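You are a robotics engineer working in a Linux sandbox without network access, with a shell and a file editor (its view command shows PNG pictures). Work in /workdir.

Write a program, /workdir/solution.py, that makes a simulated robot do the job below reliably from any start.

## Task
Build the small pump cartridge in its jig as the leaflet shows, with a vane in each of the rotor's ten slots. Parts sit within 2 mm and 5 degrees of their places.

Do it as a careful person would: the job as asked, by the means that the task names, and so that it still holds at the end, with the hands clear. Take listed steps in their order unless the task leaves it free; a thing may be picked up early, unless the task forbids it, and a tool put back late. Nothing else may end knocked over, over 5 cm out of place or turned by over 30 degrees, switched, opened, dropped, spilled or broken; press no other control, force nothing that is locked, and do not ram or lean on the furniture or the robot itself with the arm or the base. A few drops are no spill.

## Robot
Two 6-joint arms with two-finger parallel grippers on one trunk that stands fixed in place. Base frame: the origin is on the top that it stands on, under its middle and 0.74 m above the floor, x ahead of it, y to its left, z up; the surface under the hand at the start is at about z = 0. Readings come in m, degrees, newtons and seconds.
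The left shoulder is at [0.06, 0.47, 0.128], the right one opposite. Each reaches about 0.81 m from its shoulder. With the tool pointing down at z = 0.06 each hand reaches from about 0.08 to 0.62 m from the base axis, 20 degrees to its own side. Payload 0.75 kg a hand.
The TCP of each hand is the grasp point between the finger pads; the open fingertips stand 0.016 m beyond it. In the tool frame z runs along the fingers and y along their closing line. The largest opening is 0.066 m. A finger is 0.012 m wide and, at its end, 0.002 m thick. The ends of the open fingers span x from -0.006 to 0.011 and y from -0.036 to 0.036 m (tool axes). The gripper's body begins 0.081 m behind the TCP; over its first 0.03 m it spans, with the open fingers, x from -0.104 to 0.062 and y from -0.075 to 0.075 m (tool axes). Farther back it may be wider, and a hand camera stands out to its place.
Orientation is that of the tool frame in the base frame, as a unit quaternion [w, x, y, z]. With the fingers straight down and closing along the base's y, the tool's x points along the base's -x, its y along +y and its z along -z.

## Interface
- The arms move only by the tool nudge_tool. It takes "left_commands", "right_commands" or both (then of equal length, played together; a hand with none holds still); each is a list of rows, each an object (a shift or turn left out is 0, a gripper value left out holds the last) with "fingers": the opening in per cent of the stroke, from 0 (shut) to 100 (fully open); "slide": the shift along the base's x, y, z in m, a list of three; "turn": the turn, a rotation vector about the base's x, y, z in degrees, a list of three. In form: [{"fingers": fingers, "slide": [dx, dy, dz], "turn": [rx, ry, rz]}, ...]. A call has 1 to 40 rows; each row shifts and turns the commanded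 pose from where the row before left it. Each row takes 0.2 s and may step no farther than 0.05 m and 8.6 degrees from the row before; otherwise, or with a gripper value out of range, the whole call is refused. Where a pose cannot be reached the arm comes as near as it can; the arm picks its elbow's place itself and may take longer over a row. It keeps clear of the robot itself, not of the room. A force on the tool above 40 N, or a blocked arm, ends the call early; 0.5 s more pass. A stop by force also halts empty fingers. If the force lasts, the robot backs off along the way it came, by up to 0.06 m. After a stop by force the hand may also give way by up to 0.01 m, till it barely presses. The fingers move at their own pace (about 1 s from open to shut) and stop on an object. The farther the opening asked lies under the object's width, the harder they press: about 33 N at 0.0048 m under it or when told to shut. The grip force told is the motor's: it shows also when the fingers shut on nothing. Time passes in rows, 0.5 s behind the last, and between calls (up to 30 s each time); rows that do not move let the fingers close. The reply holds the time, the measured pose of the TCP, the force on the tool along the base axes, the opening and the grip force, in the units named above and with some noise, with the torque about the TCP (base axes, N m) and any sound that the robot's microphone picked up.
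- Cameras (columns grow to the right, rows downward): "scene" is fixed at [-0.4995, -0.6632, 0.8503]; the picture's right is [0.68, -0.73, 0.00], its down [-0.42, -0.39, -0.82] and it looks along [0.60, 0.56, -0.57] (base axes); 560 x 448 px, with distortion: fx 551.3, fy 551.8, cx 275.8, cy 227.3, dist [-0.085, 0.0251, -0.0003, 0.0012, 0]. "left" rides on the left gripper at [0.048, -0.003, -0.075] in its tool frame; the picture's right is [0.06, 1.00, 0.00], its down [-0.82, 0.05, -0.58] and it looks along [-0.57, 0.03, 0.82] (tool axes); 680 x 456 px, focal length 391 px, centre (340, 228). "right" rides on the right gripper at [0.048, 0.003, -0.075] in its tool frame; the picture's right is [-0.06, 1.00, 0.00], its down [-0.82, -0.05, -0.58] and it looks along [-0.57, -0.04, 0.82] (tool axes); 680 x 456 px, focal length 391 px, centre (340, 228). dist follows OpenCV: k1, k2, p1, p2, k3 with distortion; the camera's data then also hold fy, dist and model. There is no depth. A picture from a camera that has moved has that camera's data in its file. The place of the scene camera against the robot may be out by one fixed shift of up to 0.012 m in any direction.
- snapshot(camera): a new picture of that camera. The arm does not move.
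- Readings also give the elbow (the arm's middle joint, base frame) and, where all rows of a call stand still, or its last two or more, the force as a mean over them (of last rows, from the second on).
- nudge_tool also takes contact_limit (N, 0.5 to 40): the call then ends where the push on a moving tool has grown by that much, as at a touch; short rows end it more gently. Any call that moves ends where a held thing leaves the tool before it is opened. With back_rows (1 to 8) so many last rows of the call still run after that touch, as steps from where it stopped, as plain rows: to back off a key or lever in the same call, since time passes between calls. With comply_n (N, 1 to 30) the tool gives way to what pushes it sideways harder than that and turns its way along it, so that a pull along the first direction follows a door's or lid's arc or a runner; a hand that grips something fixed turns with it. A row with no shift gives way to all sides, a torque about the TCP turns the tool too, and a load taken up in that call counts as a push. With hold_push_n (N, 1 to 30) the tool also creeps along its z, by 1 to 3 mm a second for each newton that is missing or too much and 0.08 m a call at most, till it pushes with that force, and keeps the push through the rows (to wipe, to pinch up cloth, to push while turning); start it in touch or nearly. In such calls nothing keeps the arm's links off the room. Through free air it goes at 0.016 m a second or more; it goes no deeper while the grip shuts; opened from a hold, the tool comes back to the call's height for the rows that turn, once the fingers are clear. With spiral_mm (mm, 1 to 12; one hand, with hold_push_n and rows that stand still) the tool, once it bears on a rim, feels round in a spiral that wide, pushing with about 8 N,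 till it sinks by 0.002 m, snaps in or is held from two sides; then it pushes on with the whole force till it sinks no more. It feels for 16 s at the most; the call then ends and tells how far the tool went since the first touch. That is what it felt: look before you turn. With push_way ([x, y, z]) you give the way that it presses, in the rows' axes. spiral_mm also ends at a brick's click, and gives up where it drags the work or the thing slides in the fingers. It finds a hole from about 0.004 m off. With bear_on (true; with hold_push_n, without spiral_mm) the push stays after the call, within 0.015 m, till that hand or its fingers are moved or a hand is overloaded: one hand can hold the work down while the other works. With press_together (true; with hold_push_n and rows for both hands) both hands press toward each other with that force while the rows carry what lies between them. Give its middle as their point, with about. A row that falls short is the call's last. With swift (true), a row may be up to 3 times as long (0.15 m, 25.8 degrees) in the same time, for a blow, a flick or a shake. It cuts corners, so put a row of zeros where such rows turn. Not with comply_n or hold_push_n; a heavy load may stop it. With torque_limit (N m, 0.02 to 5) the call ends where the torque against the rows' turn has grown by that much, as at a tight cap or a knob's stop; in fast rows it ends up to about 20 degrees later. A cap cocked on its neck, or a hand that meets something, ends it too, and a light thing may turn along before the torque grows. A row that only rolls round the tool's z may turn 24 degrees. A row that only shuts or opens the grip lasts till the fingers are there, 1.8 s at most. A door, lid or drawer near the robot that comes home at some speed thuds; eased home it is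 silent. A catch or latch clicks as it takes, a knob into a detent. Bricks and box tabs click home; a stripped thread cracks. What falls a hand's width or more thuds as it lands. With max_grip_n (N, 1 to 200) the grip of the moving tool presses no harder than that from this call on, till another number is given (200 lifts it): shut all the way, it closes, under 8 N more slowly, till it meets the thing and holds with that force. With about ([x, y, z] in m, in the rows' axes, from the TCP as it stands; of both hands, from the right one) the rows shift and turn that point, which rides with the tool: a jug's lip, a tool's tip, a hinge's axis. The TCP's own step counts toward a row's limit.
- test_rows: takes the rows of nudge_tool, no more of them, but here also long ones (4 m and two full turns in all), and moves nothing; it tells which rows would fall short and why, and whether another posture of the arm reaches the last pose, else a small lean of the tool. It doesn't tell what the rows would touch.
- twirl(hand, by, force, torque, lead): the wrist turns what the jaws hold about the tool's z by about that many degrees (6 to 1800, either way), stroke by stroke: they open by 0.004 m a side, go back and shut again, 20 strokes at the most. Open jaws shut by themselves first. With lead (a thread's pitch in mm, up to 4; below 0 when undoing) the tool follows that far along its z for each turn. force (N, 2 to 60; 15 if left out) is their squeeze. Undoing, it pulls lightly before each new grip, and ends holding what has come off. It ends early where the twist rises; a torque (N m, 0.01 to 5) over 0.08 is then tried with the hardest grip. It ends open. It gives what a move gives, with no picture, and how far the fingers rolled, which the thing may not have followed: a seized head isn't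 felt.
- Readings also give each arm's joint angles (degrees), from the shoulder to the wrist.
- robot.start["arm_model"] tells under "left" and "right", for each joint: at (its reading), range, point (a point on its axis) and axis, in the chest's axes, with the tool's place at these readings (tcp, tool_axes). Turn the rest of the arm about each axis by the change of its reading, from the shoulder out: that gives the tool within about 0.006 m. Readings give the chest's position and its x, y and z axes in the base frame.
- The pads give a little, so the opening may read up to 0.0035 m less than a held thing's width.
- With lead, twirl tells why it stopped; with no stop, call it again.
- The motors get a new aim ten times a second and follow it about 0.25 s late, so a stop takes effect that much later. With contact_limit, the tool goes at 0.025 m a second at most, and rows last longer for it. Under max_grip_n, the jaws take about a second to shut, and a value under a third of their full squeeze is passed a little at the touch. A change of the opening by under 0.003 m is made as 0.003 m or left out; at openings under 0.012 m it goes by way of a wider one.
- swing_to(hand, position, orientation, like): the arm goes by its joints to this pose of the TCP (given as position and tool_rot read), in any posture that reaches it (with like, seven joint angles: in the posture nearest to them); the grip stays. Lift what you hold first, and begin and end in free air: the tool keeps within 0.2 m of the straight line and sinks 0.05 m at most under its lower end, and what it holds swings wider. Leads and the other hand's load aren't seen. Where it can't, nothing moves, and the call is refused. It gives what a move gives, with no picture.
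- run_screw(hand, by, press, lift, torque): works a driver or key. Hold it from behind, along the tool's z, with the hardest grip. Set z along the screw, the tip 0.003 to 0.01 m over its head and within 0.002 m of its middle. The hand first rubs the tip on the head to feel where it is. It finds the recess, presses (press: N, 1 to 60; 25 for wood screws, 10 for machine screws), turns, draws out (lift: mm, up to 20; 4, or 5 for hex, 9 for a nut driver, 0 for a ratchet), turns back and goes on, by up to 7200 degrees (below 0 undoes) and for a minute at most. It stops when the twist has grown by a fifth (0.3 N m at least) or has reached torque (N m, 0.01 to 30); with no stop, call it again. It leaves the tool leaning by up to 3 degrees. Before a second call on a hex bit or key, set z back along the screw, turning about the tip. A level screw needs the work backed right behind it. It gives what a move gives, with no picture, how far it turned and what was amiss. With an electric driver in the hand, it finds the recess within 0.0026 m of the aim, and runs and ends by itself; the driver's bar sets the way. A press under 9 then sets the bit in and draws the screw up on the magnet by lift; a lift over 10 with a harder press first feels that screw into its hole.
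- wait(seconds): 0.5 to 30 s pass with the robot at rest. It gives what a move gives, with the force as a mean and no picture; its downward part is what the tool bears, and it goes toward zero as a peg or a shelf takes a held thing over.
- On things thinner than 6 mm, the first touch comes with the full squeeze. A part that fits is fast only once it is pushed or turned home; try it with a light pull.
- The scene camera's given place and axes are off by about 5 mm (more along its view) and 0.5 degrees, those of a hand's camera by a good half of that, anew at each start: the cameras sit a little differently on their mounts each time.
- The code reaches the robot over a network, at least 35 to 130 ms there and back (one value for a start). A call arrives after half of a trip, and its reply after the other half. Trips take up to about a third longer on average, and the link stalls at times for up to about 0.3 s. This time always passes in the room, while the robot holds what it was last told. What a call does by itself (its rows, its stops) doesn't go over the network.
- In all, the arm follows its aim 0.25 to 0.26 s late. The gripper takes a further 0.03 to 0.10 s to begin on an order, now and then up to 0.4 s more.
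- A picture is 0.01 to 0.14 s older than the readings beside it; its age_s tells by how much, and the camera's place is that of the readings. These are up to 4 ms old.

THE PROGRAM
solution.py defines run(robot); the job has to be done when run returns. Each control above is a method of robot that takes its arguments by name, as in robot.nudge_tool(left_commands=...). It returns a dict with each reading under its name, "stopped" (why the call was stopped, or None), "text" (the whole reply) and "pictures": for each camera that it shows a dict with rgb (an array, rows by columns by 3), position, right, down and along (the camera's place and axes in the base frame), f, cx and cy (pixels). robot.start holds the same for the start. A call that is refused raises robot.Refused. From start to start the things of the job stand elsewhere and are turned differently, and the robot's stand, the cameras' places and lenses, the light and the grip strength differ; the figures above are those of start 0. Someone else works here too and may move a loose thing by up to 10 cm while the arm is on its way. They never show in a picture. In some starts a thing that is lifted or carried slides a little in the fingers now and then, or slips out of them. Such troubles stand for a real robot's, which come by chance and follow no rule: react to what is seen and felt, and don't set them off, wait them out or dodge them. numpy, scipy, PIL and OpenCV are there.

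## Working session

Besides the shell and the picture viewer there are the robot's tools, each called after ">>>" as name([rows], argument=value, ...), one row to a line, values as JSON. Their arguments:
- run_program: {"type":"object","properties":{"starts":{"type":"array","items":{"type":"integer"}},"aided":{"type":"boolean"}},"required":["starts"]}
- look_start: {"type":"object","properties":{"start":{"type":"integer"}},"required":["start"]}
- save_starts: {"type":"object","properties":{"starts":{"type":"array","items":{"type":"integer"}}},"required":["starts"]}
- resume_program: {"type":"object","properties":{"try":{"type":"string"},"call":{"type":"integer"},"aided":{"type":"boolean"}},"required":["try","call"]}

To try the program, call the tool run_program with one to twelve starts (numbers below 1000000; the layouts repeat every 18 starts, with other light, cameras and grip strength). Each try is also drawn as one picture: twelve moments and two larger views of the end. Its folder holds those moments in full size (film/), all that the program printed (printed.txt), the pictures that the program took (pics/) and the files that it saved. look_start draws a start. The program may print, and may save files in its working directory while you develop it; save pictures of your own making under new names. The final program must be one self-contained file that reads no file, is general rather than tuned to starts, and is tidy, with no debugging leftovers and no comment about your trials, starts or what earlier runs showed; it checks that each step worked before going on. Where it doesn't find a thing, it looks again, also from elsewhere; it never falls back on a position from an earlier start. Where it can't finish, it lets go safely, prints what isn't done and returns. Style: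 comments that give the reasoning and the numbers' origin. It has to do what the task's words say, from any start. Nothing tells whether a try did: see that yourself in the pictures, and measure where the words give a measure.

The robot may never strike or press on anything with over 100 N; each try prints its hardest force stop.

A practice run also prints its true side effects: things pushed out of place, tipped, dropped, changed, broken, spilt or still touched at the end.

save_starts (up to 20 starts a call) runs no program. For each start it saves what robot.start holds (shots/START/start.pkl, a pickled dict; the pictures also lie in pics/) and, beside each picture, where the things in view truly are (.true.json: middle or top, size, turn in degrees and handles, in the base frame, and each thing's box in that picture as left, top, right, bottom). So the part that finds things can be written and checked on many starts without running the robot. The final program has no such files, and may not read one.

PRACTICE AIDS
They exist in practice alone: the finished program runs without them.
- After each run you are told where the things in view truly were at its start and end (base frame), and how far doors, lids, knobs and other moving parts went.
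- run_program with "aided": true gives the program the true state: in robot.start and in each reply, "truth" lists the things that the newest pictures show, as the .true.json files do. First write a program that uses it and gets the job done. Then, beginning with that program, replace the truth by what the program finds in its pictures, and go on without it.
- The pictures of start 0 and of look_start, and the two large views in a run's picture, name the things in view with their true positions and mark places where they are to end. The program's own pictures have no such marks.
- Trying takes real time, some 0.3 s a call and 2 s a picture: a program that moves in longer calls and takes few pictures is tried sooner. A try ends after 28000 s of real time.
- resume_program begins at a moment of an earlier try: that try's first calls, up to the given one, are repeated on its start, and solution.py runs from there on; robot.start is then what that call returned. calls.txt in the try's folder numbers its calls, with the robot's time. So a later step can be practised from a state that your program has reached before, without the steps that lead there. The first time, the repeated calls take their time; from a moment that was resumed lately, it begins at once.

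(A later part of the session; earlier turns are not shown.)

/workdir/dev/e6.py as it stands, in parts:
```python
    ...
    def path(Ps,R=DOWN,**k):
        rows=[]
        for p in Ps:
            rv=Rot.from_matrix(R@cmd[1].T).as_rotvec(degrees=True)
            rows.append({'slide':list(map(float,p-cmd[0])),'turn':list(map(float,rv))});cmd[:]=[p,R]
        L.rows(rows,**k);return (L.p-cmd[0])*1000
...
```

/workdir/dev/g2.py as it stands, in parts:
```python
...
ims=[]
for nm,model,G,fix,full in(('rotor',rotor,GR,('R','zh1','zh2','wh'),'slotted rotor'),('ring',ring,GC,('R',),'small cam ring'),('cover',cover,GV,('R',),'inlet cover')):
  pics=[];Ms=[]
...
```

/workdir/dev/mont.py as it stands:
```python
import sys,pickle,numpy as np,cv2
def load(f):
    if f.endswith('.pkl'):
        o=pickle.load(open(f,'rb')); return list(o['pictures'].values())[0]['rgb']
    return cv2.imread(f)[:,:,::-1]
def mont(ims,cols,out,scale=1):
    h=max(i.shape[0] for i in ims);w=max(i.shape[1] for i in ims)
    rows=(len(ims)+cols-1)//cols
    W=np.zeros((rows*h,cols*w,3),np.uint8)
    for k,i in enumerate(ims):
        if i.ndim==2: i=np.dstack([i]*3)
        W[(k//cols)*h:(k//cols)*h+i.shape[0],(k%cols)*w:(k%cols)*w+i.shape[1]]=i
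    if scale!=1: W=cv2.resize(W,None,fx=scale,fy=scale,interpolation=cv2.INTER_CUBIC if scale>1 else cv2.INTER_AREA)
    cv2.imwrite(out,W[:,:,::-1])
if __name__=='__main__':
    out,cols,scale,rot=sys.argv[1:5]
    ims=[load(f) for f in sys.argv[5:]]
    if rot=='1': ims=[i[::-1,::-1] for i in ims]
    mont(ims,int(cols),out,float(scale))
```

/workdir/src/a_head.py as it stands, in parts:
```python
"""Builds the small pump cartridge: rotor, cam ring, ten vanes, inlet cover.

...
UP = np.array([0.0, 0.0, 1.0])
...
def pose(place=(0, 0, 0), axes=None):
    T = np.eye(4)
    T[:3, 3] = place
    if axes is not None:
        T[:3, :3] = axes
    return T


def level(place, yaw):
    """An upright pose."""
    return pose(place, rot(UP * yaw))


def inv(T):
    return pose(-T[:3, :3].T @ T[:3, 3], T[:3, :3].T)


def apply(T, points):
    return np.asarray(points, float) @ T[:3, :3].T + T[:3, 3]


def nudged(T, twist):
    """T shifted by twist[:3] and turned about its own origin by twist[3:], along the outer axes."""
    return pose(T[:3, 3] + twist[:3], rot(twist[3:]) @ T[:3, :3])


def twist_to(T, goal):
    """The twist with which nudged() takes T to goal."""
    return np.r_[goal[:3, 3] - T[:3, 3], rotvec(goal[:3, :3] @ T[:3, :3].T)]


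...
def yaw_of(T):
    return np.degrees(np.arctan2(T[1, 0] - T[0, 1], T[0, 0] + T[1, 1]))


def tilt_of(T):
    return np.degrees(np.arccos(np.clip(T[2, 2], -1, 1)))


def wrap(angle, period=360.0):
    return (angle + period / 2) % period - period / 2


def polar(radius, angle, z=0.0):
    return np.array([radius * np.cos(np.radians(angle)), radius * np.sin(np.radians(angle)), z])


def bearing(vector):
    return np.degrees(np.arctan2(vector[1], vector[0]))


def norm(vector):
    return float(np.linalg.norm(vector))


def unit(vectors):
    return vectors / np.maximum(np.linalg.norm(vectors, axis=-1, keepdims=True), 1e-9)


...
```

```bash
cd /workdir && cat > dev/layouts.py <<'E'
import json,glob
def layout(s):
    d={};V=[]
    for f in sorted(glob.glob(f'/workdir/shots/{s}/**/*.true.json',recursive=True)):
        for t in json.load(open(f))['things']:
            if t['name']=='small vane':
                if t['centre'] not in [v['centre'] for v in V]: V.append(t)
            else: d[t['name']]=t
    return d,V
if __name__=='__main__':
    for s in range(18):
        d,V=layout(s)
        print(s,' | '.join(f"{k.split()[-1]} {int(1000*v['centre'][0])},{int(1000*v['centre'][1])} {v.get('yaw'):.0f}" for k,v in sorted(d.items())),len(V))
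E
python3 dev/layouts.py; python3 dev/mont.py pics/m1.png 3 0.7 1 runs/004_start0/plate0.pkl runs/004_start0/rotor0.pkl runs/004_start0/ring0.pkl runs/004_start0/cover0.pkl runs/004_start0/block0.pkl runs/003_start0/v2.pkl; python3 - <<'E'
import pickle
d=pickle.load(open('/workdir/shots/0/start.pkl','rb'));print(d['arm_model']);print(d.keys())
E
```

```text
0 cover 390,47 22 | leaflet 573,87 -91 | plate 270,50 -90 | rotor 333,179 109 | ring 122,123 135 | block 193,-118 -71 10
1 cover 397,178 62 | leaflet 605,-26 -91 | plate 270,50 -90 | rotor 461,345 -161 | ring 206,384 45 | block 129,-11 -94 0
2 cover 279,340 -89 | leaflet 525,127 -105 | plate 270,150 -90 | rotor 63,178 92 | ring 438,478 107 | block 308,-15 -91 10
3 cover 349,207 50 | leaflet 544,85 -93 | plate 220,150 -90 | rotor 201,313 138 | ring 319,413 97 | block 142,-4 -69 10
4 cover 396,193 -159 | leaflet 589,-92 -90 | lid 620,560 -80 | can 620,560 -80 | rotor 412,-72 -142 | ring 237,174 100 | block 198,-204 -62 9
5 cover 293,291 155 | leaflet 535,79 -71 | plate 270,150 -90 | rotor 40,198 -147 | ring 302,461 -63 | block 245,-80 -67 10
6 gloves 620,-480 -98 | cover 421,179 174 | leaflet 604,-55 -91 | plate 270,50 -90 | rotor 291,164 -179 | ring 256,321 -69 | block 148,-114 -128 5
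7 cover 388,67 162 | leaflet 560,144 -90 | plate 270,150 -90 | rotor 146,233 161 | ring 365,338 65 | block 140,39 -115 10
8 gloves 620,-480 -98 | cover 410,244 -157 | leaflet 534,-99 -103 | plate 270,50 -90 | rotor 301,160 -8 | ring 135,329 -84 | block 160,-137 -122 8
9 gloves 620,-380 -98 | cover 102,220 -139 | leaflet 599,46 -88 | plate 270,150 -90 | rotor 401,178 77 | ring 341,398 -104 | block 257,-91 -69 2
10 cover 348,115 25 | leaflet 515,-229 -85 | lid 570,510 -80 | can 570,510 -80 | rotor 317,-75 -81 | ring 65,143 -80 | block 108,-229 -110 7
11 cover 417,143 173 | leaflet 586,65 -89 | plate 270,150 -90 | rotor 195,345 -82 | ring 302,509 72 | block 235,-15 -93 10
12 cover 387,82 -99 | leaflet 584,142 -84 | plate 270,150 -90 | rotor 263,272 156 | ring 93,148 167 | block 242,-86 -121 10
13 cover 457,316 -124 | leaflet 496,-128 -97 | plate 270,50 -90 | rotor 91,81 -116 | ring 251,240 156 | block 260,-174 -91 10
14 gloves 570,-430 -98 | cover 50,153 161 | leaflet 554,48 -91 | plate 220,100 -90 | rotor 348,165 -52 | ring 330,306 -48 | block 231,-116 -105 0
15 gloves 620,-480 -98 | cover 414,302 -167 | leaflet 548,-64 -91 | plate 270,50 -90 | rotor 128,49 19 | ring 226,189 147 | block 353,-126 -71 8
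16 gloves 520,-530 -98 | cover 260,134 -101 | lid 520,560 -80 | can 520,560 -80 | rotor 309,13 10 | ring 293,378 -160 10
17 cover 368,197 -119 | leaflet 551,-22 -87 | plate 270,50 -90 | rotor 197,288 168 | ring 127,77 71 | block 205,-136 -78 10
{'left': {'at': [52.47, 19.22, 0.0, 64.18, 0.05, 97.57, 52.1], 'range': [[-175.0, 175.0], [-104.0, 70.0], [0.0, 0.0], [2.0, 178.0], [-175.0, 175.0], [-105.0, 126.0], [-175.0, 175.0]], 'point': [[0.06, 0.47, -0.048], [0.06, 0.47, 0.0], [0.06, 0.47, 0.0], [0.1544, 0.3471, 0.2637], [0.2754, 0.1895, 0.2867], [0.336, 0.1107, 0.2982], [0.3348, 0.1121, 0.1934]], 'axis': [[0.0, 0.0, -1.0], [0.793, 0.6092, 0.0], [0.0, 0.0, 0.0], [0.793, 0.6092, 0.0], [-0.6051, 0.7878, -0.1149], [0.7931, 0.6091, -0.0009], [0.0111, -0.0129, 0.9999]], 'slides': [False, False, False, False, False, False, False], 'tcp': [0.3338, 0.1133, 0.0985], 'tool_axes': [[-0.9999, 0.0057, 0.0104], [0.0058, 0.9999, 0.0129], [-0.0103, 0.0129, -0.9999]]}, 'right': {'at': [49.47, 2.76, 0.0, 73.05, 0.1, 104.85, 49.18], 'range': [[-175.0, 175.0], [-104.0, 70.0], [0.0, 0.0], [2.0, 178.0], [-175.0, 175.0], [-105.0, 126.0], [-175.0, 175.0]], 'point': [[0.06, -0.47, -0.048], [0.06, -0.47, 0.0], [0.06, -0.47, 0.0], [0.108, -0.4138, 0.2968], [0.2341, -0.2664, 0.3458], [0.2971, -0.1927, 0.3703], [0.2961, -0.1935, 0.2656]], 'axis': [[0.0, 0.0, 1.0], [-0.7601, 0.6498, 0.0], [0.0, 0.0, 0.0], [-0.7601, 0.6498, 0.0], [0.63, 0.7369, 0.2451], [-0.7603, 0.6495, 0.0017], [-0.0088, -0.0077, -0.9999]], 'slides': [False, False, False, False, False, False, False], 'tcp': [0.2954, -0.1943, 0.1706], 'tool_axes': [[-1.0, -0.0047, 0.008], [-0.0048, 1.0, -0.0076], [-0.008, -0.0077, -0.9999]]}}
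dict_keys(['stopped', 'text', 'time_s', 'left_position', 'left_tool_rot', 'left_force', 'left_wrist_torque', 'left_gripper_width', 'left_grip_force', 'left_joint angles', 'left_elbow', 'right_position', 'right_tool_rot', 'right_force', 'right_wrist_torque', 'right_gripper_width', 'right_grip_force', 'right_joint angles', 'right_elbow', 'chest position', 'chest axes', 'pictures', 'arm_model'])
```

View /workdir/pics/m1.png

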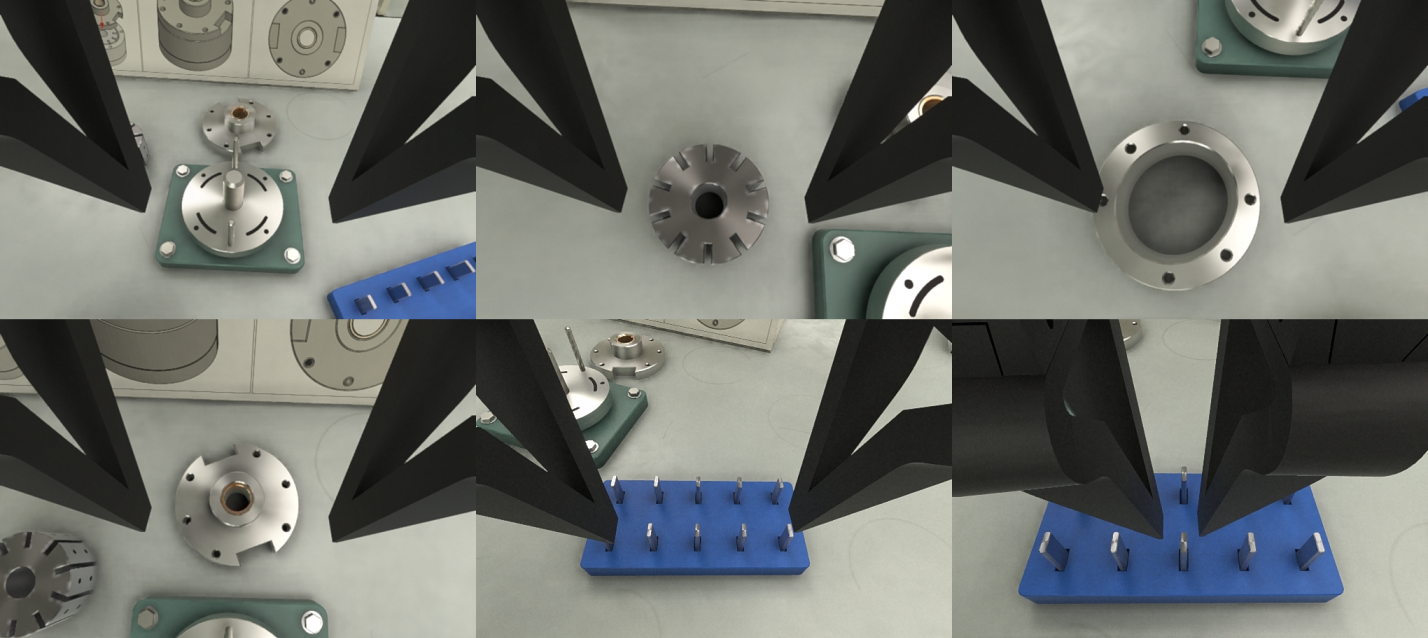

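```bash
cd /workdir
python3 dev/mont.py pics/m1.png 3 0.7 0 runs/004_start0/finger{100,70,40,20,10,0}.pkl; python3 - <<'E'
import sys; sys.path.insert(0,'/workdir/dev')
from layouts import *
d,V=layout(0); print(d['leaflet'],d['outlet plate'],d['vane block'])
E
cat dev/g6.py | head -20
```

```text
{'name': 'leaflet', 'centre': [0.573, 0.087, 0.133], 'size': [0.42, 0.193, 0.265], 'yaw': -91.0, 'tilt': 0, 'foot_top_z': [0.0, 0.265], 'box': [265, 96, 434, 259]} {'name': 'outlet plate', 'centre': [0.27, 0.05, 0.041], 'size': [0.092, 0.092, 0.069], 'yaw': -90.0, 'tilt': 0, 'foot_top_z': [0.006, 0.075], 'box': [259, 234, 298, 272]} {'name': 'vane block', 'centre': [0.193, -0.118, 0.008], 'size': [0.154, 0.072, 0.016], 'yaw': -71.0, 'tilt': 0, 'foot_top_z': [0.0, 0.016], 'box': [272, 291, 349, 337]}
from geo import *
GB=dict(a=36,b=77,H=16,px=6.2,py=2.6,vx=5,vy=1.5,vz=38,sx=19,sy=30)
def block(g,eye):
    H=g['H'];L=[]
    for s in(1,-1):
        for z in(H,0): L+=[line([s*g['a'],-70,z],[s*g['a'],70,z],30),line([-30,s*g['b'],z],[30,s*g['b'],z],14)]
    for i in(-1,1):
        for j in range(-2,3):
            c=np.array([i*g['sx'],j*g['sy'],0])
            for s in(1,-1):
                L+=[line(c+[-5,s*g['py'],H],c+[5,s*g['py'],H],4),line(c+[s*g['px'],-2,H],c+[s*g['px'],2,H],2)]
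                L+=[line(c+[-4,s*g['vy'],g['vz']],c+[4,s*g['vy'],g['vz']],4),line(c+[s*g['vx'],-1,g['vz']],c+[s*g['vx'],1,g['vz']],2)]
    def solid(P):
        x=abs(P[...,0]);y=abs(P[...,1])
        return (x<g['a']-.3)&(y<g['b']-.3)&inz(P,-1,H-.2)|(abs(x-19)<5)&(abs((y+15)%30-15)<1.5)&(y<70)&inz(P,0,37.8)
    return *cat(L),solid
pics=[];Ms=[]
for st,c,yaw in((0,[.193,-.118,0],19),(17,[.205,-.136,0],12)):
    for k in range(4):
        p=loadpic(f'../runs/004_start{st}/block{k}.pkl');M=Mread(p,c,yaw)
```

View /workdir/pics/m1.png

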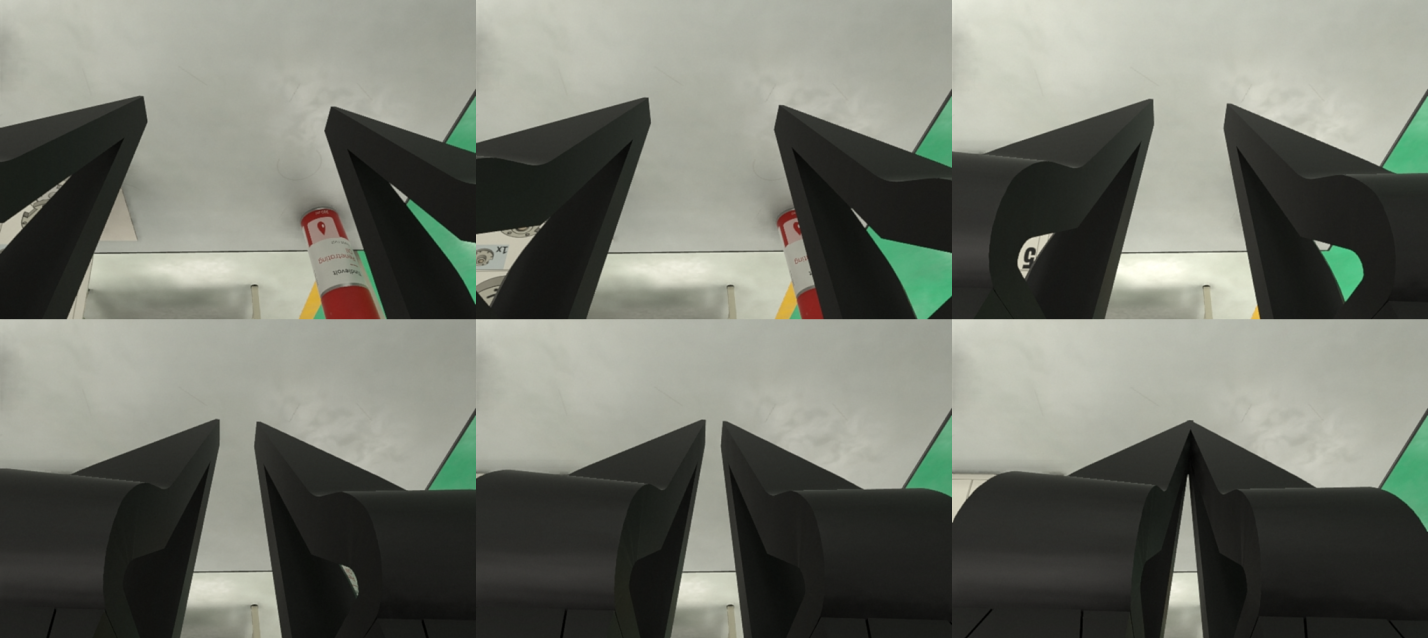

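```bash
cd /workdir && cat > src/b_shapes.py <<'E'

# ---------------------------------------------------------------- what the things look like
# All sizes were measured in close pictures from many sides. Each thing has its origin in
# the middle of its underside; x runs through the dowel pins (or their holes, or a slot).

PLATE_TOP = 30.0
SHAFT_TOP = 71.0
PIN_TOP = 75.0
PIN_X = 38.8
BODY = 34.0                       # height of the rotor, the ring and the vanes
STACK_TOP = PLATE_TOP + BODY
ROTOR_RADIUS = 31.0
SLOT_PITCH = 36.0
SLOT_FOOT = 20.7                  # radius at which a slot begins
RING_RADIUS = 46.0
RING_BORE = (31.7, 34.5)          # half axes of the cam
BOSS_RADIUS, BOSS_TOP = 18.3, 28.0
VANE_WIDTH, VANE_THICKNESS = 9.6, 2.8
BLOCK_TOP = 16.0
POCKETS = [np.array([x, y, 4.0]) for x in (-19.0, 19.0) for y in (-60.0, -30.0, 0.0, 30.0, 60.0)]
BOLT_HOLES = [polar(40.0, angle)[:2] for angle in (48, 132, 228, 312)]
PIN_HOLES = [(-PIN_X, 0.0), (PIN_X, 0.0)]
FINGERTIP = np.array([3.5, 0.0, 15.3])   # middle of the pads' end, in the tool frame

# edges: rows of (point, tangent, dark), where dark is 1 if the left side is the darker one,
#     -1 if the right side is, and 0 if that depends on the light
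# posts: upright cylinders (x, y, radius, from z, to z), whose outline depends on the viewer
# solid: tells which points lie inside, so that hidden edges are left out
# faces: heights of the edges that are seen from anywhere above, used in searching
# period: the turn after which the thing looks the same
Shape = namedtuple("Shape", "name edges posts solid faces period")


def arc(radius, z, centre=(0, 0), span=(0, 360), dark=0, spacing=2.0):
    """Edge samples on a level circle or ellipse, anticlockwise."""
    a, b = np.broadcast_to(radius, 2)
    count = max(3, int(np.radians(span[1] - span[0]) * a / spacing))
    t = np.radians(span[0] + (span[1] - span[0]) * (np.arange(count) + 0.5) / count)
    points = np.c_[centre[0] + a * np.cos(t), centre[1] + b * np.sin(t), np.full(count, z)]
    return np.c_[points, unit(np.c_[-a * np.sin(t), b * np.cos(t), 0 * t]), np.full(count, dark)]


def line(start, end, dark=0, spacing=2.0):
    start, way = np.array(start, float), np.subtract(end, start)
    count = max(2, int(norm(way) / spacing))
    points = start + np.outer((np.arange(count) + 0.5) / count, way)
    return np.c_[points, np.tile(unit(way), (count, 1)), np.full(count, dark)]


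def rectangle(half_x, half_y, z, corner, dark=0, spacing=2.0):
    """The four sides of a level rectangle without its corners, anticlockwise."""
    sides = [line([half_x, corner - half_y, z], [half_x, half_y - corner, z], dark, spacing),
             line([half_x - corner, half_y, z], [corner - half_x, half_y, z], dark, spacing)]
    return repeated(sides, (0, 180))


def moved(edges, T):
    return np.c_[apply(T, edges[:, :3]), edges[:, 3:6] @ T[:3, :3].T, edges[:, 6]]


def repeated(pieces, angles):
    return np.vstack([moved(np.vstack(pieces), level((0, 0, 0), angle)) for angle in angles])


def in_post(points, radius, top, centre=(0, 0), bottom=-1.0):
    """Solids are kept 0.3 mm small, so that they do not hide their own edges."""
    x, y, z = np.moveaxis(points, -1, 0)
    return (np.hypot(x - centre[0], y - centre[1]) < radius - 0.3) & (z > bottom) & (z < top - 0.3)


def in_box(points, half_x, half_y, top):
    x, y, z = np.moveaxis(points, -1, 0)
    return (abs(x) < half_x - 0.3) & (abs(y) < half_y - 0.3) & (z > 0.3) & (z < top - 0.3)


def jig_shape():
    port = [arc(34.3, PLATE_TOP, span=(25, 65), dark=1), arc(31.3, PLATE_TOP, span=(25, 65), dark=-1),
            arc(1.5, PLATE_TOP, polar(32.8, 64.9), (95, 215), dark=1),
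            arc(1.5, PLATE_TOP, polar(32.8, 25.1), (235, 355), dark=1)]
    edges = [arc(45.66, PLATE_TOP, spacing=3), arc(6.24, SHAFT_TOP), repeated(port, (0, 90, 180, 270)),
             rectangle(51.7, 64.7, 12.0, corner=12, spacing=4)]
    edges += [arc(2.08, PLATE_TOP, hole, dark=1, spacing=1.3) for hole in BOLT_HOLES]
    posts = [(0, 0, 8.64, 33, SHAFT_TOP - 3)] + [(x, y, 2.41, 33, PIN_TOP - 2) for x, y in PIN_HOLES]

    def solid(p):
        return (in_post(p, RING_RADIUS - 0.3, PLATE_TOP) | in_post(p, 8.4, SHAFT_TOP - 1)
                | in_post(abs(p), 2.2, PIN_TOP, PIN_HOLES[1]))
    return Shape("jig", np.vstack(edges), posts, solid, (12.0, PLATE_TOP), 180)


def rotor_shape():
    half = 1.9
    sector = [arc(30.65, BODY, span=(5, 31)), arc(ROTOR_RADIUS, 0, span=(5, 31), spacing=4),
              line([SLOT_FOOT, 1.4, BODY], [SLOT_FOOT, -1.4, BODY], spacing=0.9),
              line([SLOT_FOOT + 0.7, -half, BODY], [30, -half, BODY], spacing=1.2),
              line([30, half, BODY], [SLOT_FOOT + 0.7, half, BODY], spacing=1.2)]
    edges = np.vstack([arc(9.5, BODY), repeated(sector, np.arange(10) * SLOT_PITCH)])
    return Shape("rotor", edges, [(0, 0, ROTOR_RADIUS, 2, BODY - 2)],
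                 lambda p: in_post(p, ROTOR_RADIUS - 0.3, BODY), (BODY,), SLOT_PITCH)


def ring_shape():
    edges = [arc(45.6, BODY, spacing=3), arc(RING_RADIUS, 0, spacing=5),
             arc((32.4, 35.15), BODY, spacing=3), arc(RING_BORE, 0, spacing=5)]
    edges += [arc(2.8, BODY, hole, dark=1, spacing=1.2) for hole in BOLT_HOLES + PIN_HOLES]

    def solid(p):
        in_bore = np.hypot(p[..., 0] / RING_BORE[0], p[..., 1] / RING_BORE[1]) < 1.02
        return in_post(p, RING_RADIUS - 0.3, BODY) & ~in_bore
    return Shape("ring", np.vstack(edges), [(0, 0, RING_RADIUS, 2, BODY - 2)], solid, (BODY,), 180)


def cover_shape():
    top, notch_x, notch_y = 12.0, 13.8, 34.7
    half = [arc(45.7, top, span=(-70, 70), spacing=3), arc(RING_RADIUS, 0, span=(-70, 70), spacing=5),
            line([-12, notch_y, top], [12, notch_y, top])]
    half += [line([x, notch_y + 0.5, top], [x, 43, top], spacing=1.4) for x in (-notch_x, notch_x)]
    edges = [repeated(half, (0, 180)), arc(BOSS_RADIUS - 0.3, BOSS_TOP, spacing=3),
             arc(BOSS_RADIUS, top, spacing=4), arc(11.0, BOSS_TOP, spacing=3), arc(9.0, BOSS_TOP, spacing=3)]
    edges += [arc(2.8, top, hole, dark=1, spacing=1.2) for hole in BOLT_HOLES + PIN_HOLES]

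    def solid(p):
        in_notch = (abs(p[..., 0]) < notch_x + 0.3) & (abs(p[..., 1]) > notch_y - 0.3)
        return in_post(p, RING_RADIUS - 0.3, top) & ~in_notch | in_post(p, BOSS_RADIUS - 0.3, BOSS_TOP)
    return Shape("cover", np.vstack(edges), [(0, 0, BOSS_RADIUS, top + 1, BOSS_TOP - 1)], solid,
                 (top, BOSS_TOP), 180)


def block_shape():
    mouth = rectangle(5.75, 2.5, BLOCK_TOP, corner=0.6)
    edges = [rectangle(36, 77, BLOCK_TOP, corner=7, spacing=3), rectangle(36, 77, 0, corner=7, dark=1, spacing=4)]
    edges += [moved(mouth, pose([x, y, 0])) for x, y, _ in POCKETS]
    return Shape("block", np.vstack(edges), [], lambda p: in_box(p, 36, 77, BLOCK_TOP), (BLOCK_TOP,), 180)


def vane_shape():
    x, y = VANE_WIDTH / 2, VANE_THICKNESS / 2
    edges = [rectangle(x, y, z, corner=0.4, spacing=0.6) for z in (0, BODY)]
    edges += [line([i, j, 1], [i, j, BODY - 1], spacing=1.5) for i in (-x, x) for j in (-y, y)]
    return Shape("vane", np.vstack(edges), [], lambda p: in_box(p, x, y, BODY), (BODY,), 180)


def finger_corners(opening, side):
    """Corners of a finger's outline as its own camera sees it, in the tool frame."""
    corners = np.array([[-17.93, 4.56, -30.0], [-1.52, 0, 15.3], [8.48, 0, 15.3], [8.48, 1.55, 15.3],
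                        [14.39, 15.33, -15.0]])
    return (corners + [0, opening / 2, 0]) * [1, side, 1]


def finger_shape(opening):
    edges = []
    for side in (-1, 1):
        corners = finger_corners(opening, side)
        for a, b, spacing in zip(corners, corners[1:], (1.6, 0.6, 0.5, 1.2)):
            edges.append(line(a + 0.12 * (b - a), b - 0.12 * (b - a), dark=-side, spacing=spacing))
    return Shape("fingers", np.vstack(edges), [], lambda p: np.zeros(p.shape[:-1], bool), (), 360)


JIG, ROTOR, RING, COVER = jig_shape(), rotor_shape(), ring_shape(), cover_shape()
BLOCK, VANE = block_shape(), vane_shape()

E
cat > src/c_vision.py <<'E'

# ---------------------------------------------------------------- finding things in a picture

Sighting = namedtuple("Sighting", "pose score seen")   # score: how well the edges agree, 0 to 1


class View:
    """A picture from a hand's camera, with the pose of that camera."""

    def __init__(self, picture, tool, mount, opening):
        self.rgb = picture["rgb"].astype(np.float32)
        self.smooth = cv2.GaussianBlur(self.rgb, (0, 0), 0.7)
        self.focal = picture["f"]
        self.middle = np.array([picture["cx"], picture["cy"]]) - 0.5
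        self.size = np.array(self.rgb.shape[1::-1])
        self.tool, self.camera = tool, tool @ mount
        self.free = np.ones(self.rgb.shape[:2], np.uint8)
        if opening is not None:
            self.mask_fingers(opening)

    def mask_fingers(self, opening):
        """Each finger hides a wedge, and its carriage all that lies beside and below that."""
        for side in (-1, 1):
            outline = self.project(apply(self.tool, finger_corners(opening, side)))
            outward = (outline[-1] - outline[-2]) * 0.85 + outline[-2]
            polygon = np.vstack([outline[1] + 3 * (outline[0] - outline[1]), outline[1:-1], outward,
                                 outward + [900 * side, -30], outward + [900 * side, 900]])
            cv2.fillPoly(self.free, [np.round(polygon).astype(np.int32)], 0)
        self.free = cv2.erode(self.free, np.ones((5, 5), np.uint8))

    def project(self, points):
        local = apply(inv(self.camera), points)
        return local[..., :2] / np.maximum(local[..., 2:], 1.0) * self.focal + self.middle

    def shows(self, pixels, border=3):
        inside = ((pixels > border) & (pixels < self.size - 1 - border)).all(-1)
        column, row = np.moveaxis(np.clip(pixels, 0, self.size - 1).astype(int), -1, 0)
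        return inside & (self.free[row, column] > 0)

    def colours(self, pixels, picture=None):
        pixels = pixels.astype(np.float32)
        return cv2.remap(self.smooth if picture is None else picture, pixels[..., 0], pixels[..., 1],
                         cv2.INTER_CUBIC, borderMode=cv2.BORDER_REPLICATE)

    def unhidden(self, points, bodies):
        """Which points have a clear line to the camera past the bodies (shape, pose)."""
        steps = np.r_[1.2, 2, 3, 4.5, np.arange(6, 80, 2.0)]
        rays = points[:, None] + steps[:, None] * unit(self.camera[:3, 3] - points)[:, None]
        clear = self.shows(self.project(points))
        for shape, T in bodies:
            clear[clear] = ~shape.solid(apply(inv(T), rays[clear])).any(1)
        return clear

    def outline(self, shape, T, others=()):
        """The edge samples that should be seen: their points in the thing's frame, their
        pixels, the direction to their left in the picture and their dark side."""
        edges = [shape.edges]
        eye = apply(inv(T), self.camera[:3, 3])
        for x, y, radius, low, high in shape.posts:
            way = eye[:2] - (x, y)
            spread = np.degrees(np.arccos(min(1.0, radius / norm(way))))
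            for angle in bearing(way) + np.array([-spread, spread]):
                foot = polar(radius, angle) + (x, y, 0)
                edges.append(line(foot + UP * low, foot + UP * high, spacing=3))
        edges = np.vstack(edges)
        edges = edges[self.unhidden(apply(T, edges[:, :3]), [(shape, T), *others])]
        pixels = self.project(apply(T, edges[:, :3]))
        along = unit(self.project(apply(T, edges[:, :3] + 0.1 * edges[:, 3:6])) - pixels)
        return edges[:, :3], pixels, along[:, ::-1] * [1, -1], edges[:, 6]

    def nearest_edges(self, pixels, normals, dark, reach):
        """Offset and contrast of the best edge within reach pixels across each sample."""
        across = np.arange(-reach - 1, reach + 1.01, 0.5)
        spots = pixels[:, None] + across[:, None] * normals[:, None]
        colours = self.colours(spots)
        slope = colours[:, 2:] - colours[:, :-2]
        contrast = np.linalg.norm(slope, axis=2) * (slope.sum(2) * dark[:, None] <= 0)
        before, here, after = contrast[:, :-2], contrast[:, 1:-1], contrast[:, 2:]
        across = across[2:-2]
        peaks = (here >= before) & (here >= after) & self.shows(spots[:, 2:-2], 1)
        merit = np.sqrt(here) * peaks * np.exp(-0.5 * (across / (0.8 * reach)) ** 2)
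        best = np.arange(len(pixels)), merit.argmax(1)
        bend = np.minimum(before[best] - 2 * here[best] + after[best], -1e-6)
        offset = across[best[1]] + 0.5 * np.clip(0.5 * (before[best] - after[best]) / bend, -0.5, 0.5)
        return offset, here[best] * (merit[best] > 0)

    def agreement(self, pixels, normals, dark):
        """The share of samples that lie on an edge of their own direction, less those across one."""
        offset, contrast = self.nearest_edges(pixels, normals, dark, 2.5)
        spots = pixels + offset[:, None] * normals
        along = normals[:, ::-1] * [1, -1]
        sides = self.colours(spots[:, None] + 0.5 * np.stack([along, -along], 1))
        lengthwise = ((sides[:, 0] - sides[:, 1]) ** 2).sum(1)
        straight = (contrast ** 2 - lengthwise) / (contrast ** 2 + lengthwise + 25)
        return float(np.mean(straight * np.exp(-0.5 * offset ** 2)))

    def fit(self, shape, guess, slack, others=(), reaches=(6, 4, 3, 2, 2), start=None):
        """Pulls a thing's outline onto the picture's edges. slack holds how far the pose may
        lie from the guess: along and about the guess's own x, y and z."""
        T = guess if start is None else start
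        stiffness = 1.0 / np.square(slack)
        for reach in reaches:
            points, pixels, normals, dark = self.outline(shape, T, others)
            if len(points) < 12:
                return Sighting(T, 0.0, 0)
            offset, contrast = self.nearest_edges(pixels, normals, dark, reach)
            found = pixels + offset[:, None] * normals
            trust = np.clip((contrast - 4) / 20, 0, 1)

            def misses(twist):
                return ((self.project(apply(guess @ nudged(np.eye(4), twist), points)) - found) * normals).sum(1)
            twist = twist_to(np.eye(4), inv(guess) @ T)
            miss = misses(twist)
            slopes = np.column_stack([(misses(twist + step) - miss) / 0.01 for step in 0.01 * np.eye(6)])
            change = np.zeros(6)
            for scale in (reach / 2, reach / 4, reach / 5):
                weighted = slopes.T * (trust / (1 + ((miss + slopes @ change) / scale) ** 2))
                change = -np.linalg.solve(weighted @ slopes + np.diag(stiffness), weighted @ miss + stiffness * twist)
            T = guess @ nudged(np.eye(4), twist + change)
        points, pixels, normals, dark = self.outline(shape, T, others)
        if len(points) < 12:
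            return Sighting(T, 0.0, 0)
        return Sighting(T, self.agreement(pixels, normals, dark), len(points))

    def edge_directions(self, frame, z, grid):
        """The picture as seen from straight above on one plane, reduced to the direction of
        its edges: a complex number of twice that angle, so that either polarity counts."""
        x, y = np.meshgrid(grid, grid)
        pixels = self.project(apply(frame, np.dstack([x, y, np.full(x.shape, z)])))
        distance = norm(apply(frame, UP * z) - self.camera[:3, 3])
        blurred = cv2.GaussianBlur(self.rgb, (0, 0), max(0.6, 0.45 * (grid[1] - grid[0]) * self.focal / distance))
        plan = self.colours(pixels, blurred)
        slope = (cv2.Sobel(plan, -1, 1, 0) + 1j * cv2.Sobel(plan, -1, 0, 1)) / 8
        shown = cv2.erode(self.shows(pixels).astype(np.uint8), np.ones((3, 3), np.uint8))
        return (slope ** 2).sum(2) / ((abs(slope) ** 2).sum(2) + 40) * shown

    def search(self, shape, frame, radius, yaws, count=1, cell=1.2):
        """The likeliest poses of a thing that stands on the frame's plane within radius of
        its origin, by correlating edge directions."""
        half = int((radius + np.hypot(*shape.edges[:, :2].T).max()) / cell) + 2
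        size = cv2.getOptimalDFTSize(2 * half)
        grid = (np.arange(size) - half) * cell
        spectra = [np.fft.fft2(self.edge_directions(frame, z, grid)) for z in shape.faces]
        scores = []
        for yaw in yaws:
            total = 0
            for z, spectrum in zip(shape.faces, spectra):
                edges = moved(shape.edges[shape.edges[:, 2] == z], level((0, 0, 0), yaw))
                kernel = np.zeros((size, size), np.complex64)
                column, row = np.round(edges[:, :2].T / cell).astype(int)
                np.add.at(kernel, (row, column), -(edges[:, 3] + 1j * edges[:, 4]) ** 2)
                total = total + spectrum * np.fft.fft2(kernel).conj()
            scores.append(np.fft.ifft2(total).real)
        best, best_yaw = np.max(scores, 0), np.argmax(scores, 0)
        best[np.hypot(*np.meshgrid(grid, grid)) > radius] = 0
        poses = []
        for _ in range(count):
            row, column = np.unravel_index(best.argmax(), best.shape)
            poses.append(frame @ level((grid[column], grid[row], 0), yaws[best_yaw[row, column]]))
            best[np.hypot(*np.meshgrid(grid - grid[column], grid - grid[row])) < 12] = 0
        return poses

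    def find(self, shape, frame, radius, slack, yaw_range=180, others=(), count=1, cell=1.2):
        """Search, then fit; the best sighting. One that is mostly hidden counts for less."""
        reach = min(yaw_range, shape.period / 2)
        yaws = np.linspace(-reach, reach, 2 * int(reach / 3.5) + 1)
        sightings = [self.fit(shape, guess, slack, others)
                     for guess in self.search(shape, frame, radius, yaws, count, cell)]
        return max(sightings, key=lambda s: s.score * min(1.0, s.seen / (0.4 * len(shape.edges))))

E
cat > dev/lib.py <<'E'
"""offline helpers: loads the src files into one namespace"""
import sys,glob,pickle,time; sys.path.insert(0,'/workdir/dev')
for _f in sorted(glob.glob('/workdir/src/[a-y]_*.py')): exec(compile(open(_f).read(),_f,'exec'))
from mont import mont
np.set_printoptions(linewidth=200,suppress=True,precision=2)
def rd(r,h):
    w,x,y,z=r[h+'_tool_rot'];return pose(np.array(r[h+'_position'])*1000,Rotation.from_quat([x,y,z,w]).as_matrix())
def nominal(h):
    s=1 if h=='left' else -1
    al=unit(np.array([-.5738,.0345*s,.8183]));ri=np.array([.06*s,.9982,0]);ri=unit(ri-al*(ri@al))
    return pose([47.6,-2.9*s,-75.7],np.array([ri,np.cross(al,ri),al]).T)
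def overlay(v,items,s=2,box=None,rot180=True):
    L=[(v.outline(it[0],it[1],it[2] if len(it)>2 else ())[1]) for it in items]
    uv=np.vstack(L+[np.zeros((0,2))])
    if box is None and len(uv): lo=np.maximum(uv.min(0)-12,0).astype(int);hi=np.minimum(uv.max(0)+12,[679,455]).astype(int)
    else: box=box or (0,0,680,456);lo,hi=np.array(box[:2]),np.array(box[2:])
    im=cv2.resize(v.rgb[lo[1]:hi[1],lo[0]:hi[0]].astype(np.uint8),None,fx=s,fy=s,interpolation=cv2.INTER_CUBIC).copy()
    for k,u_ in enumerate(L):
        for u in u_: cv2.circle(im,tuple(np.round(((u-lo+.5)*s-.5)*16).astype(int)),10 if s<3 else 14,[(255,0,0),(0,255,0),(255,255,0),(255,0,255),(0,255,255)][k%5],-1,cv2.LINE_AA,4)
    return im[::-1,::-1].copy() if rot180 else im
E
cat > dev/t1.py <<'E'
from lib import *
from layouts import layout
ims=[]
for st in(0,17):
    d,V=layout(st)
    for nm,sh,key,n in(('plate',JIG,'outlet plate',14),('rotor',ROTOR,'slotted rotor',4),('ring',RING,'small cam ring',4),('cover',COVER,'inlet cover',4),('block',BLOCK,'vane block',4)):
        for k in range(0,n,1 if n==4 else 4):
            o=pickle.load(open(f'/workdir/runs/004_start{st}/{nm}{k}.pkl','rb'));h=list(o['pictures'])[0]
            v=View(o['pictures'][h],rd(o['read'],h),nominal(h),o['read'][h+'_gripper_width']*1000)
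            t=time.time();s=v.find(sh,level(np.r_[d[key]['centre'][:2],0]*1000,0),50,[20,20,10,4,4,10],count=2,cell=1.5)
            print(st,nm,k,s.pose[:3,3],'yaw %.1f (%.0f) tilt %.1f score %.2f seen %d/%d  %.2fs'%(yaw_of(s.pose),wrap(yaw_of(s.pose)-d[key]['yaw'],sh.period),tilt_of(s.pose),s.score,s.seen,len(sh.edges),time.time()-t))
ims=[]
for f in(100,40,0):
    o=pickle.load(open(f'/workdir/runs/004_start0/finger{f}.pkl','rb'));h='left'
    v=View(o['pictures'][h],np.eye(4),nominal(h),None);w=o['read'][h+'_gripper_width']*1000
    s=v.fit(finger_shape(w),np.eye(4),[3,3,3,.3,.3,.3],reaches=(30,20,12,8,5,3,2,2));print(twist_to(np.eye(4),s.pose),s.score)
    v=View(o['pictures'][h],np.eye(4),inv(s.pose)@nominal(h),w);ims.append((v.rgb*(.6+.4*v.free[...,None])+[80,0,0]*(1-v.free[...,None])).astype(np.uint8))
mont(ims,3,'/workdir/pics/m1.png',.7)
E
cd dev && python3 t1.py
```

```text
0 plate 0 [266.28  64.01   0.08] yaw 1.1 (-89) tilt 2.9 score 0.88 seen 412/352  0.18s
0 plate 4 [269.71  61.3    1.23] yaw 1.3 (-89) tilt 2.6 score 0.92 seen 396/352  0.13s
0 plate 8 [268.32  61.21   2.48] yaw 1.1 (-89) tilt 2.8 score 0.87 seen 402/352  0.13s
0 plate 12 [265.59  63.75   2.3 ] yaw 0.7 (-89) tilt 2.6 score 0.84 seen 407/352  0.13s
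0 rotor 0 [331.07 182.05   4.74] yaw 2.3 (1) tilt 1.8 score 0.71 seen 261/289  0.04s
0 rotor 1 [331.89 185.93  -1.2 ] yaw 2.9 (2) tilt 2.2 score 0.65 seen 291/289  0.04s
0 rotor 2 [331.02 185.52   1.05] yaw 2.9 (2) tilt 1.3 score 0.68 seen 287/289  0.04s
0 rotor 3 [331.5  184.9   -0.98] yaw 2.7 (2) tilt 2.4 score 0.73 seen 292/289  0.04s
0 ring 0 [121.91 130.25   1.08] yaw 45.2 (-90) tilt 2.8 score 0.78 seen 272/342  0.06s
0 ring 1 [124.09 133.14  -1.82] yaw 45.5 (-89) tilt 2.9 score 0.74 seen 284/342  0.07s
0 ring 2 [123.59 133.94  -1.28] yaw 45.8 (-89) tilt 2.1 score 0.60 seen 296/342  0.07s
0 ring 3 [123.75 133.85  -1.4 ] yaw 45.9 (-89) tilt 2.2 score 0.71 seen 297/342  0.07s
0 cover 0 [387.29  56.78   0.63] yaw -68.5 (90) tilt 2.4 score 0.72 seen 299/352  0.10s
0 cover 1 [389.29  55.42  -2.22] yaw -67.1 (-89) tilt 2.4 score 0.60 seen 310/352  0.09s
0 cover 2 [388.54  55.58  -0.6 ] yaw -67.5 (-90) tilt 2.3 score 0.69 seen 311/352  0.10s
0 cover 3 [390.07  54.4   -3.14] yaw -67.2 (-89) tilt 2.4 score 0.69 seen 324/352  0.10s
0 block 0 [ 186.57 -115.03   -3.37] yaw 16.7 (88) tilt 2.8 score 0.74 seen 280/368  0.09s
0 block 1 [ 187.63 -112.3     0.21] yaw 16.4 (87) tilt 1.9 score 0.75 seen 227/368  0.08s
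0 block 2 [ 185.81 -114.59   -1.36] yaw 16.5 (87) tilt 2.5 score 0.75 seen 247/368  0.09s
0 block 3 [ 184.3 -117.9   -1.9] yaw 16.7 (88) tilt 1.7 score 0.78 seen 249/368  0.09s
17 plate 0 [276.44  60.55   3.31] yaw -0.6 (89) tilt 2.6 score 0.91 seen 412/352  0.14s
17 plate 4 [274.1   61.39   0.28] yaw -0.9 (89) tilt 2.6 score 0.92 seen 396/352  0.13s
17 plate 8 [274.24  60.83   2.3 ] yaw -0.8 (89) tilt 2.6 score 0.89 seen 403/352  0.14s
17 plate 12 [277.54  61.27   5.53] yaw 0.1 (-90) tilt 2.7 score 0.85 seen 411/352  0.15s
17 rotor 0 [196.46 297.45   1.7 ] yaw 14.2 (-10) tilt 3.6 score 0.39 seen 261/289  0.11s
17 rotor 1 [201.39 297.53  -0.67] yaw -13.5 (-2) tilt 3.1 score 0.74 seen 290/289  0.04s
17 rotor 2 [200.99 297.14   0.41] yaw -14.0 (-2) tilt 1.0 score 0.71 seen 287/289  0.11s
17 rotor 3 [199.37 297.96  -2.8 ] yaw -13.5 (-2) tilt 2.5 score 0.74 seen 290/289  0.06s
17 ring 0 [130.83  87.11  -3.53] yaw -20.1 (89) tilt 2.4 score 0.79 seen 277/342  0.06s
17 ring 1 [132.6   85.73  -2.84] yaw -20.3 (89) tilt 2.7 score 0.71 seen 292/342  0.06s
17 ring 2 [133.    85.95  -2.99] yaw -19.9 (89) tilt 2.6 score 0.67 seen 294/342  0.06s
17 ring 3 [132.99  85.97  -3.06] yaw -20.1 (89) tilt 2.6 score 0.71 seen 294/342  0.06s
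17 cover 0 [367.37 205.52  -0.15] yaw -29.8 (89) tilt 3.0 score 0.68 seen 277/352  0.08s
17 cover 1 [368.86 203.9   -1.26] yaw -29.6 (89) tilt 2.3 score 0.65 seen 314/352  0.08s
17 cover 2 [368.3  206.1    0.24] yaw -29.9 (89) tilt 2.6 score 0.69 seen 309/352  0.08s
17 cover 3 [366.09 204.36  -4.13] yaw -29.8 (89) tilt 1.6 score 0.62 seen 318/352  0.08s
17 block 0 [ 203.1  -132.65   -3.95] yaw 8.4 (86) tilt 2.5 score 0.77 seen 270/368  0.07s
17 block 1 [ 203.87 -129.21   -3.33] yaw 8.2 (86) tilt 1.6 score 0.78 seen 226/368  0.07s
17 block 2 [ 202.58 -128.12   -3.69] yaw 8.2 (86) tilt 2.2 score 0.74 seen 254/368  0.07s
17 block 3 [ 196.75 -125.2    -3.7 ] yaw 8.4 (86) tilt 2.5 score 0.78 seen 263/368  0.09s
[ 0.59 -0.35 -0.45  0.13  0.18 -0.08] 0.9842866714075067
[ 0.33 -0.35  0.14  0.16  0.14  0.06] 0.9759800071351926
[-0.03 -0.41 -0.46  0.19  0.12 -0.15] 0.49269933654986076
```

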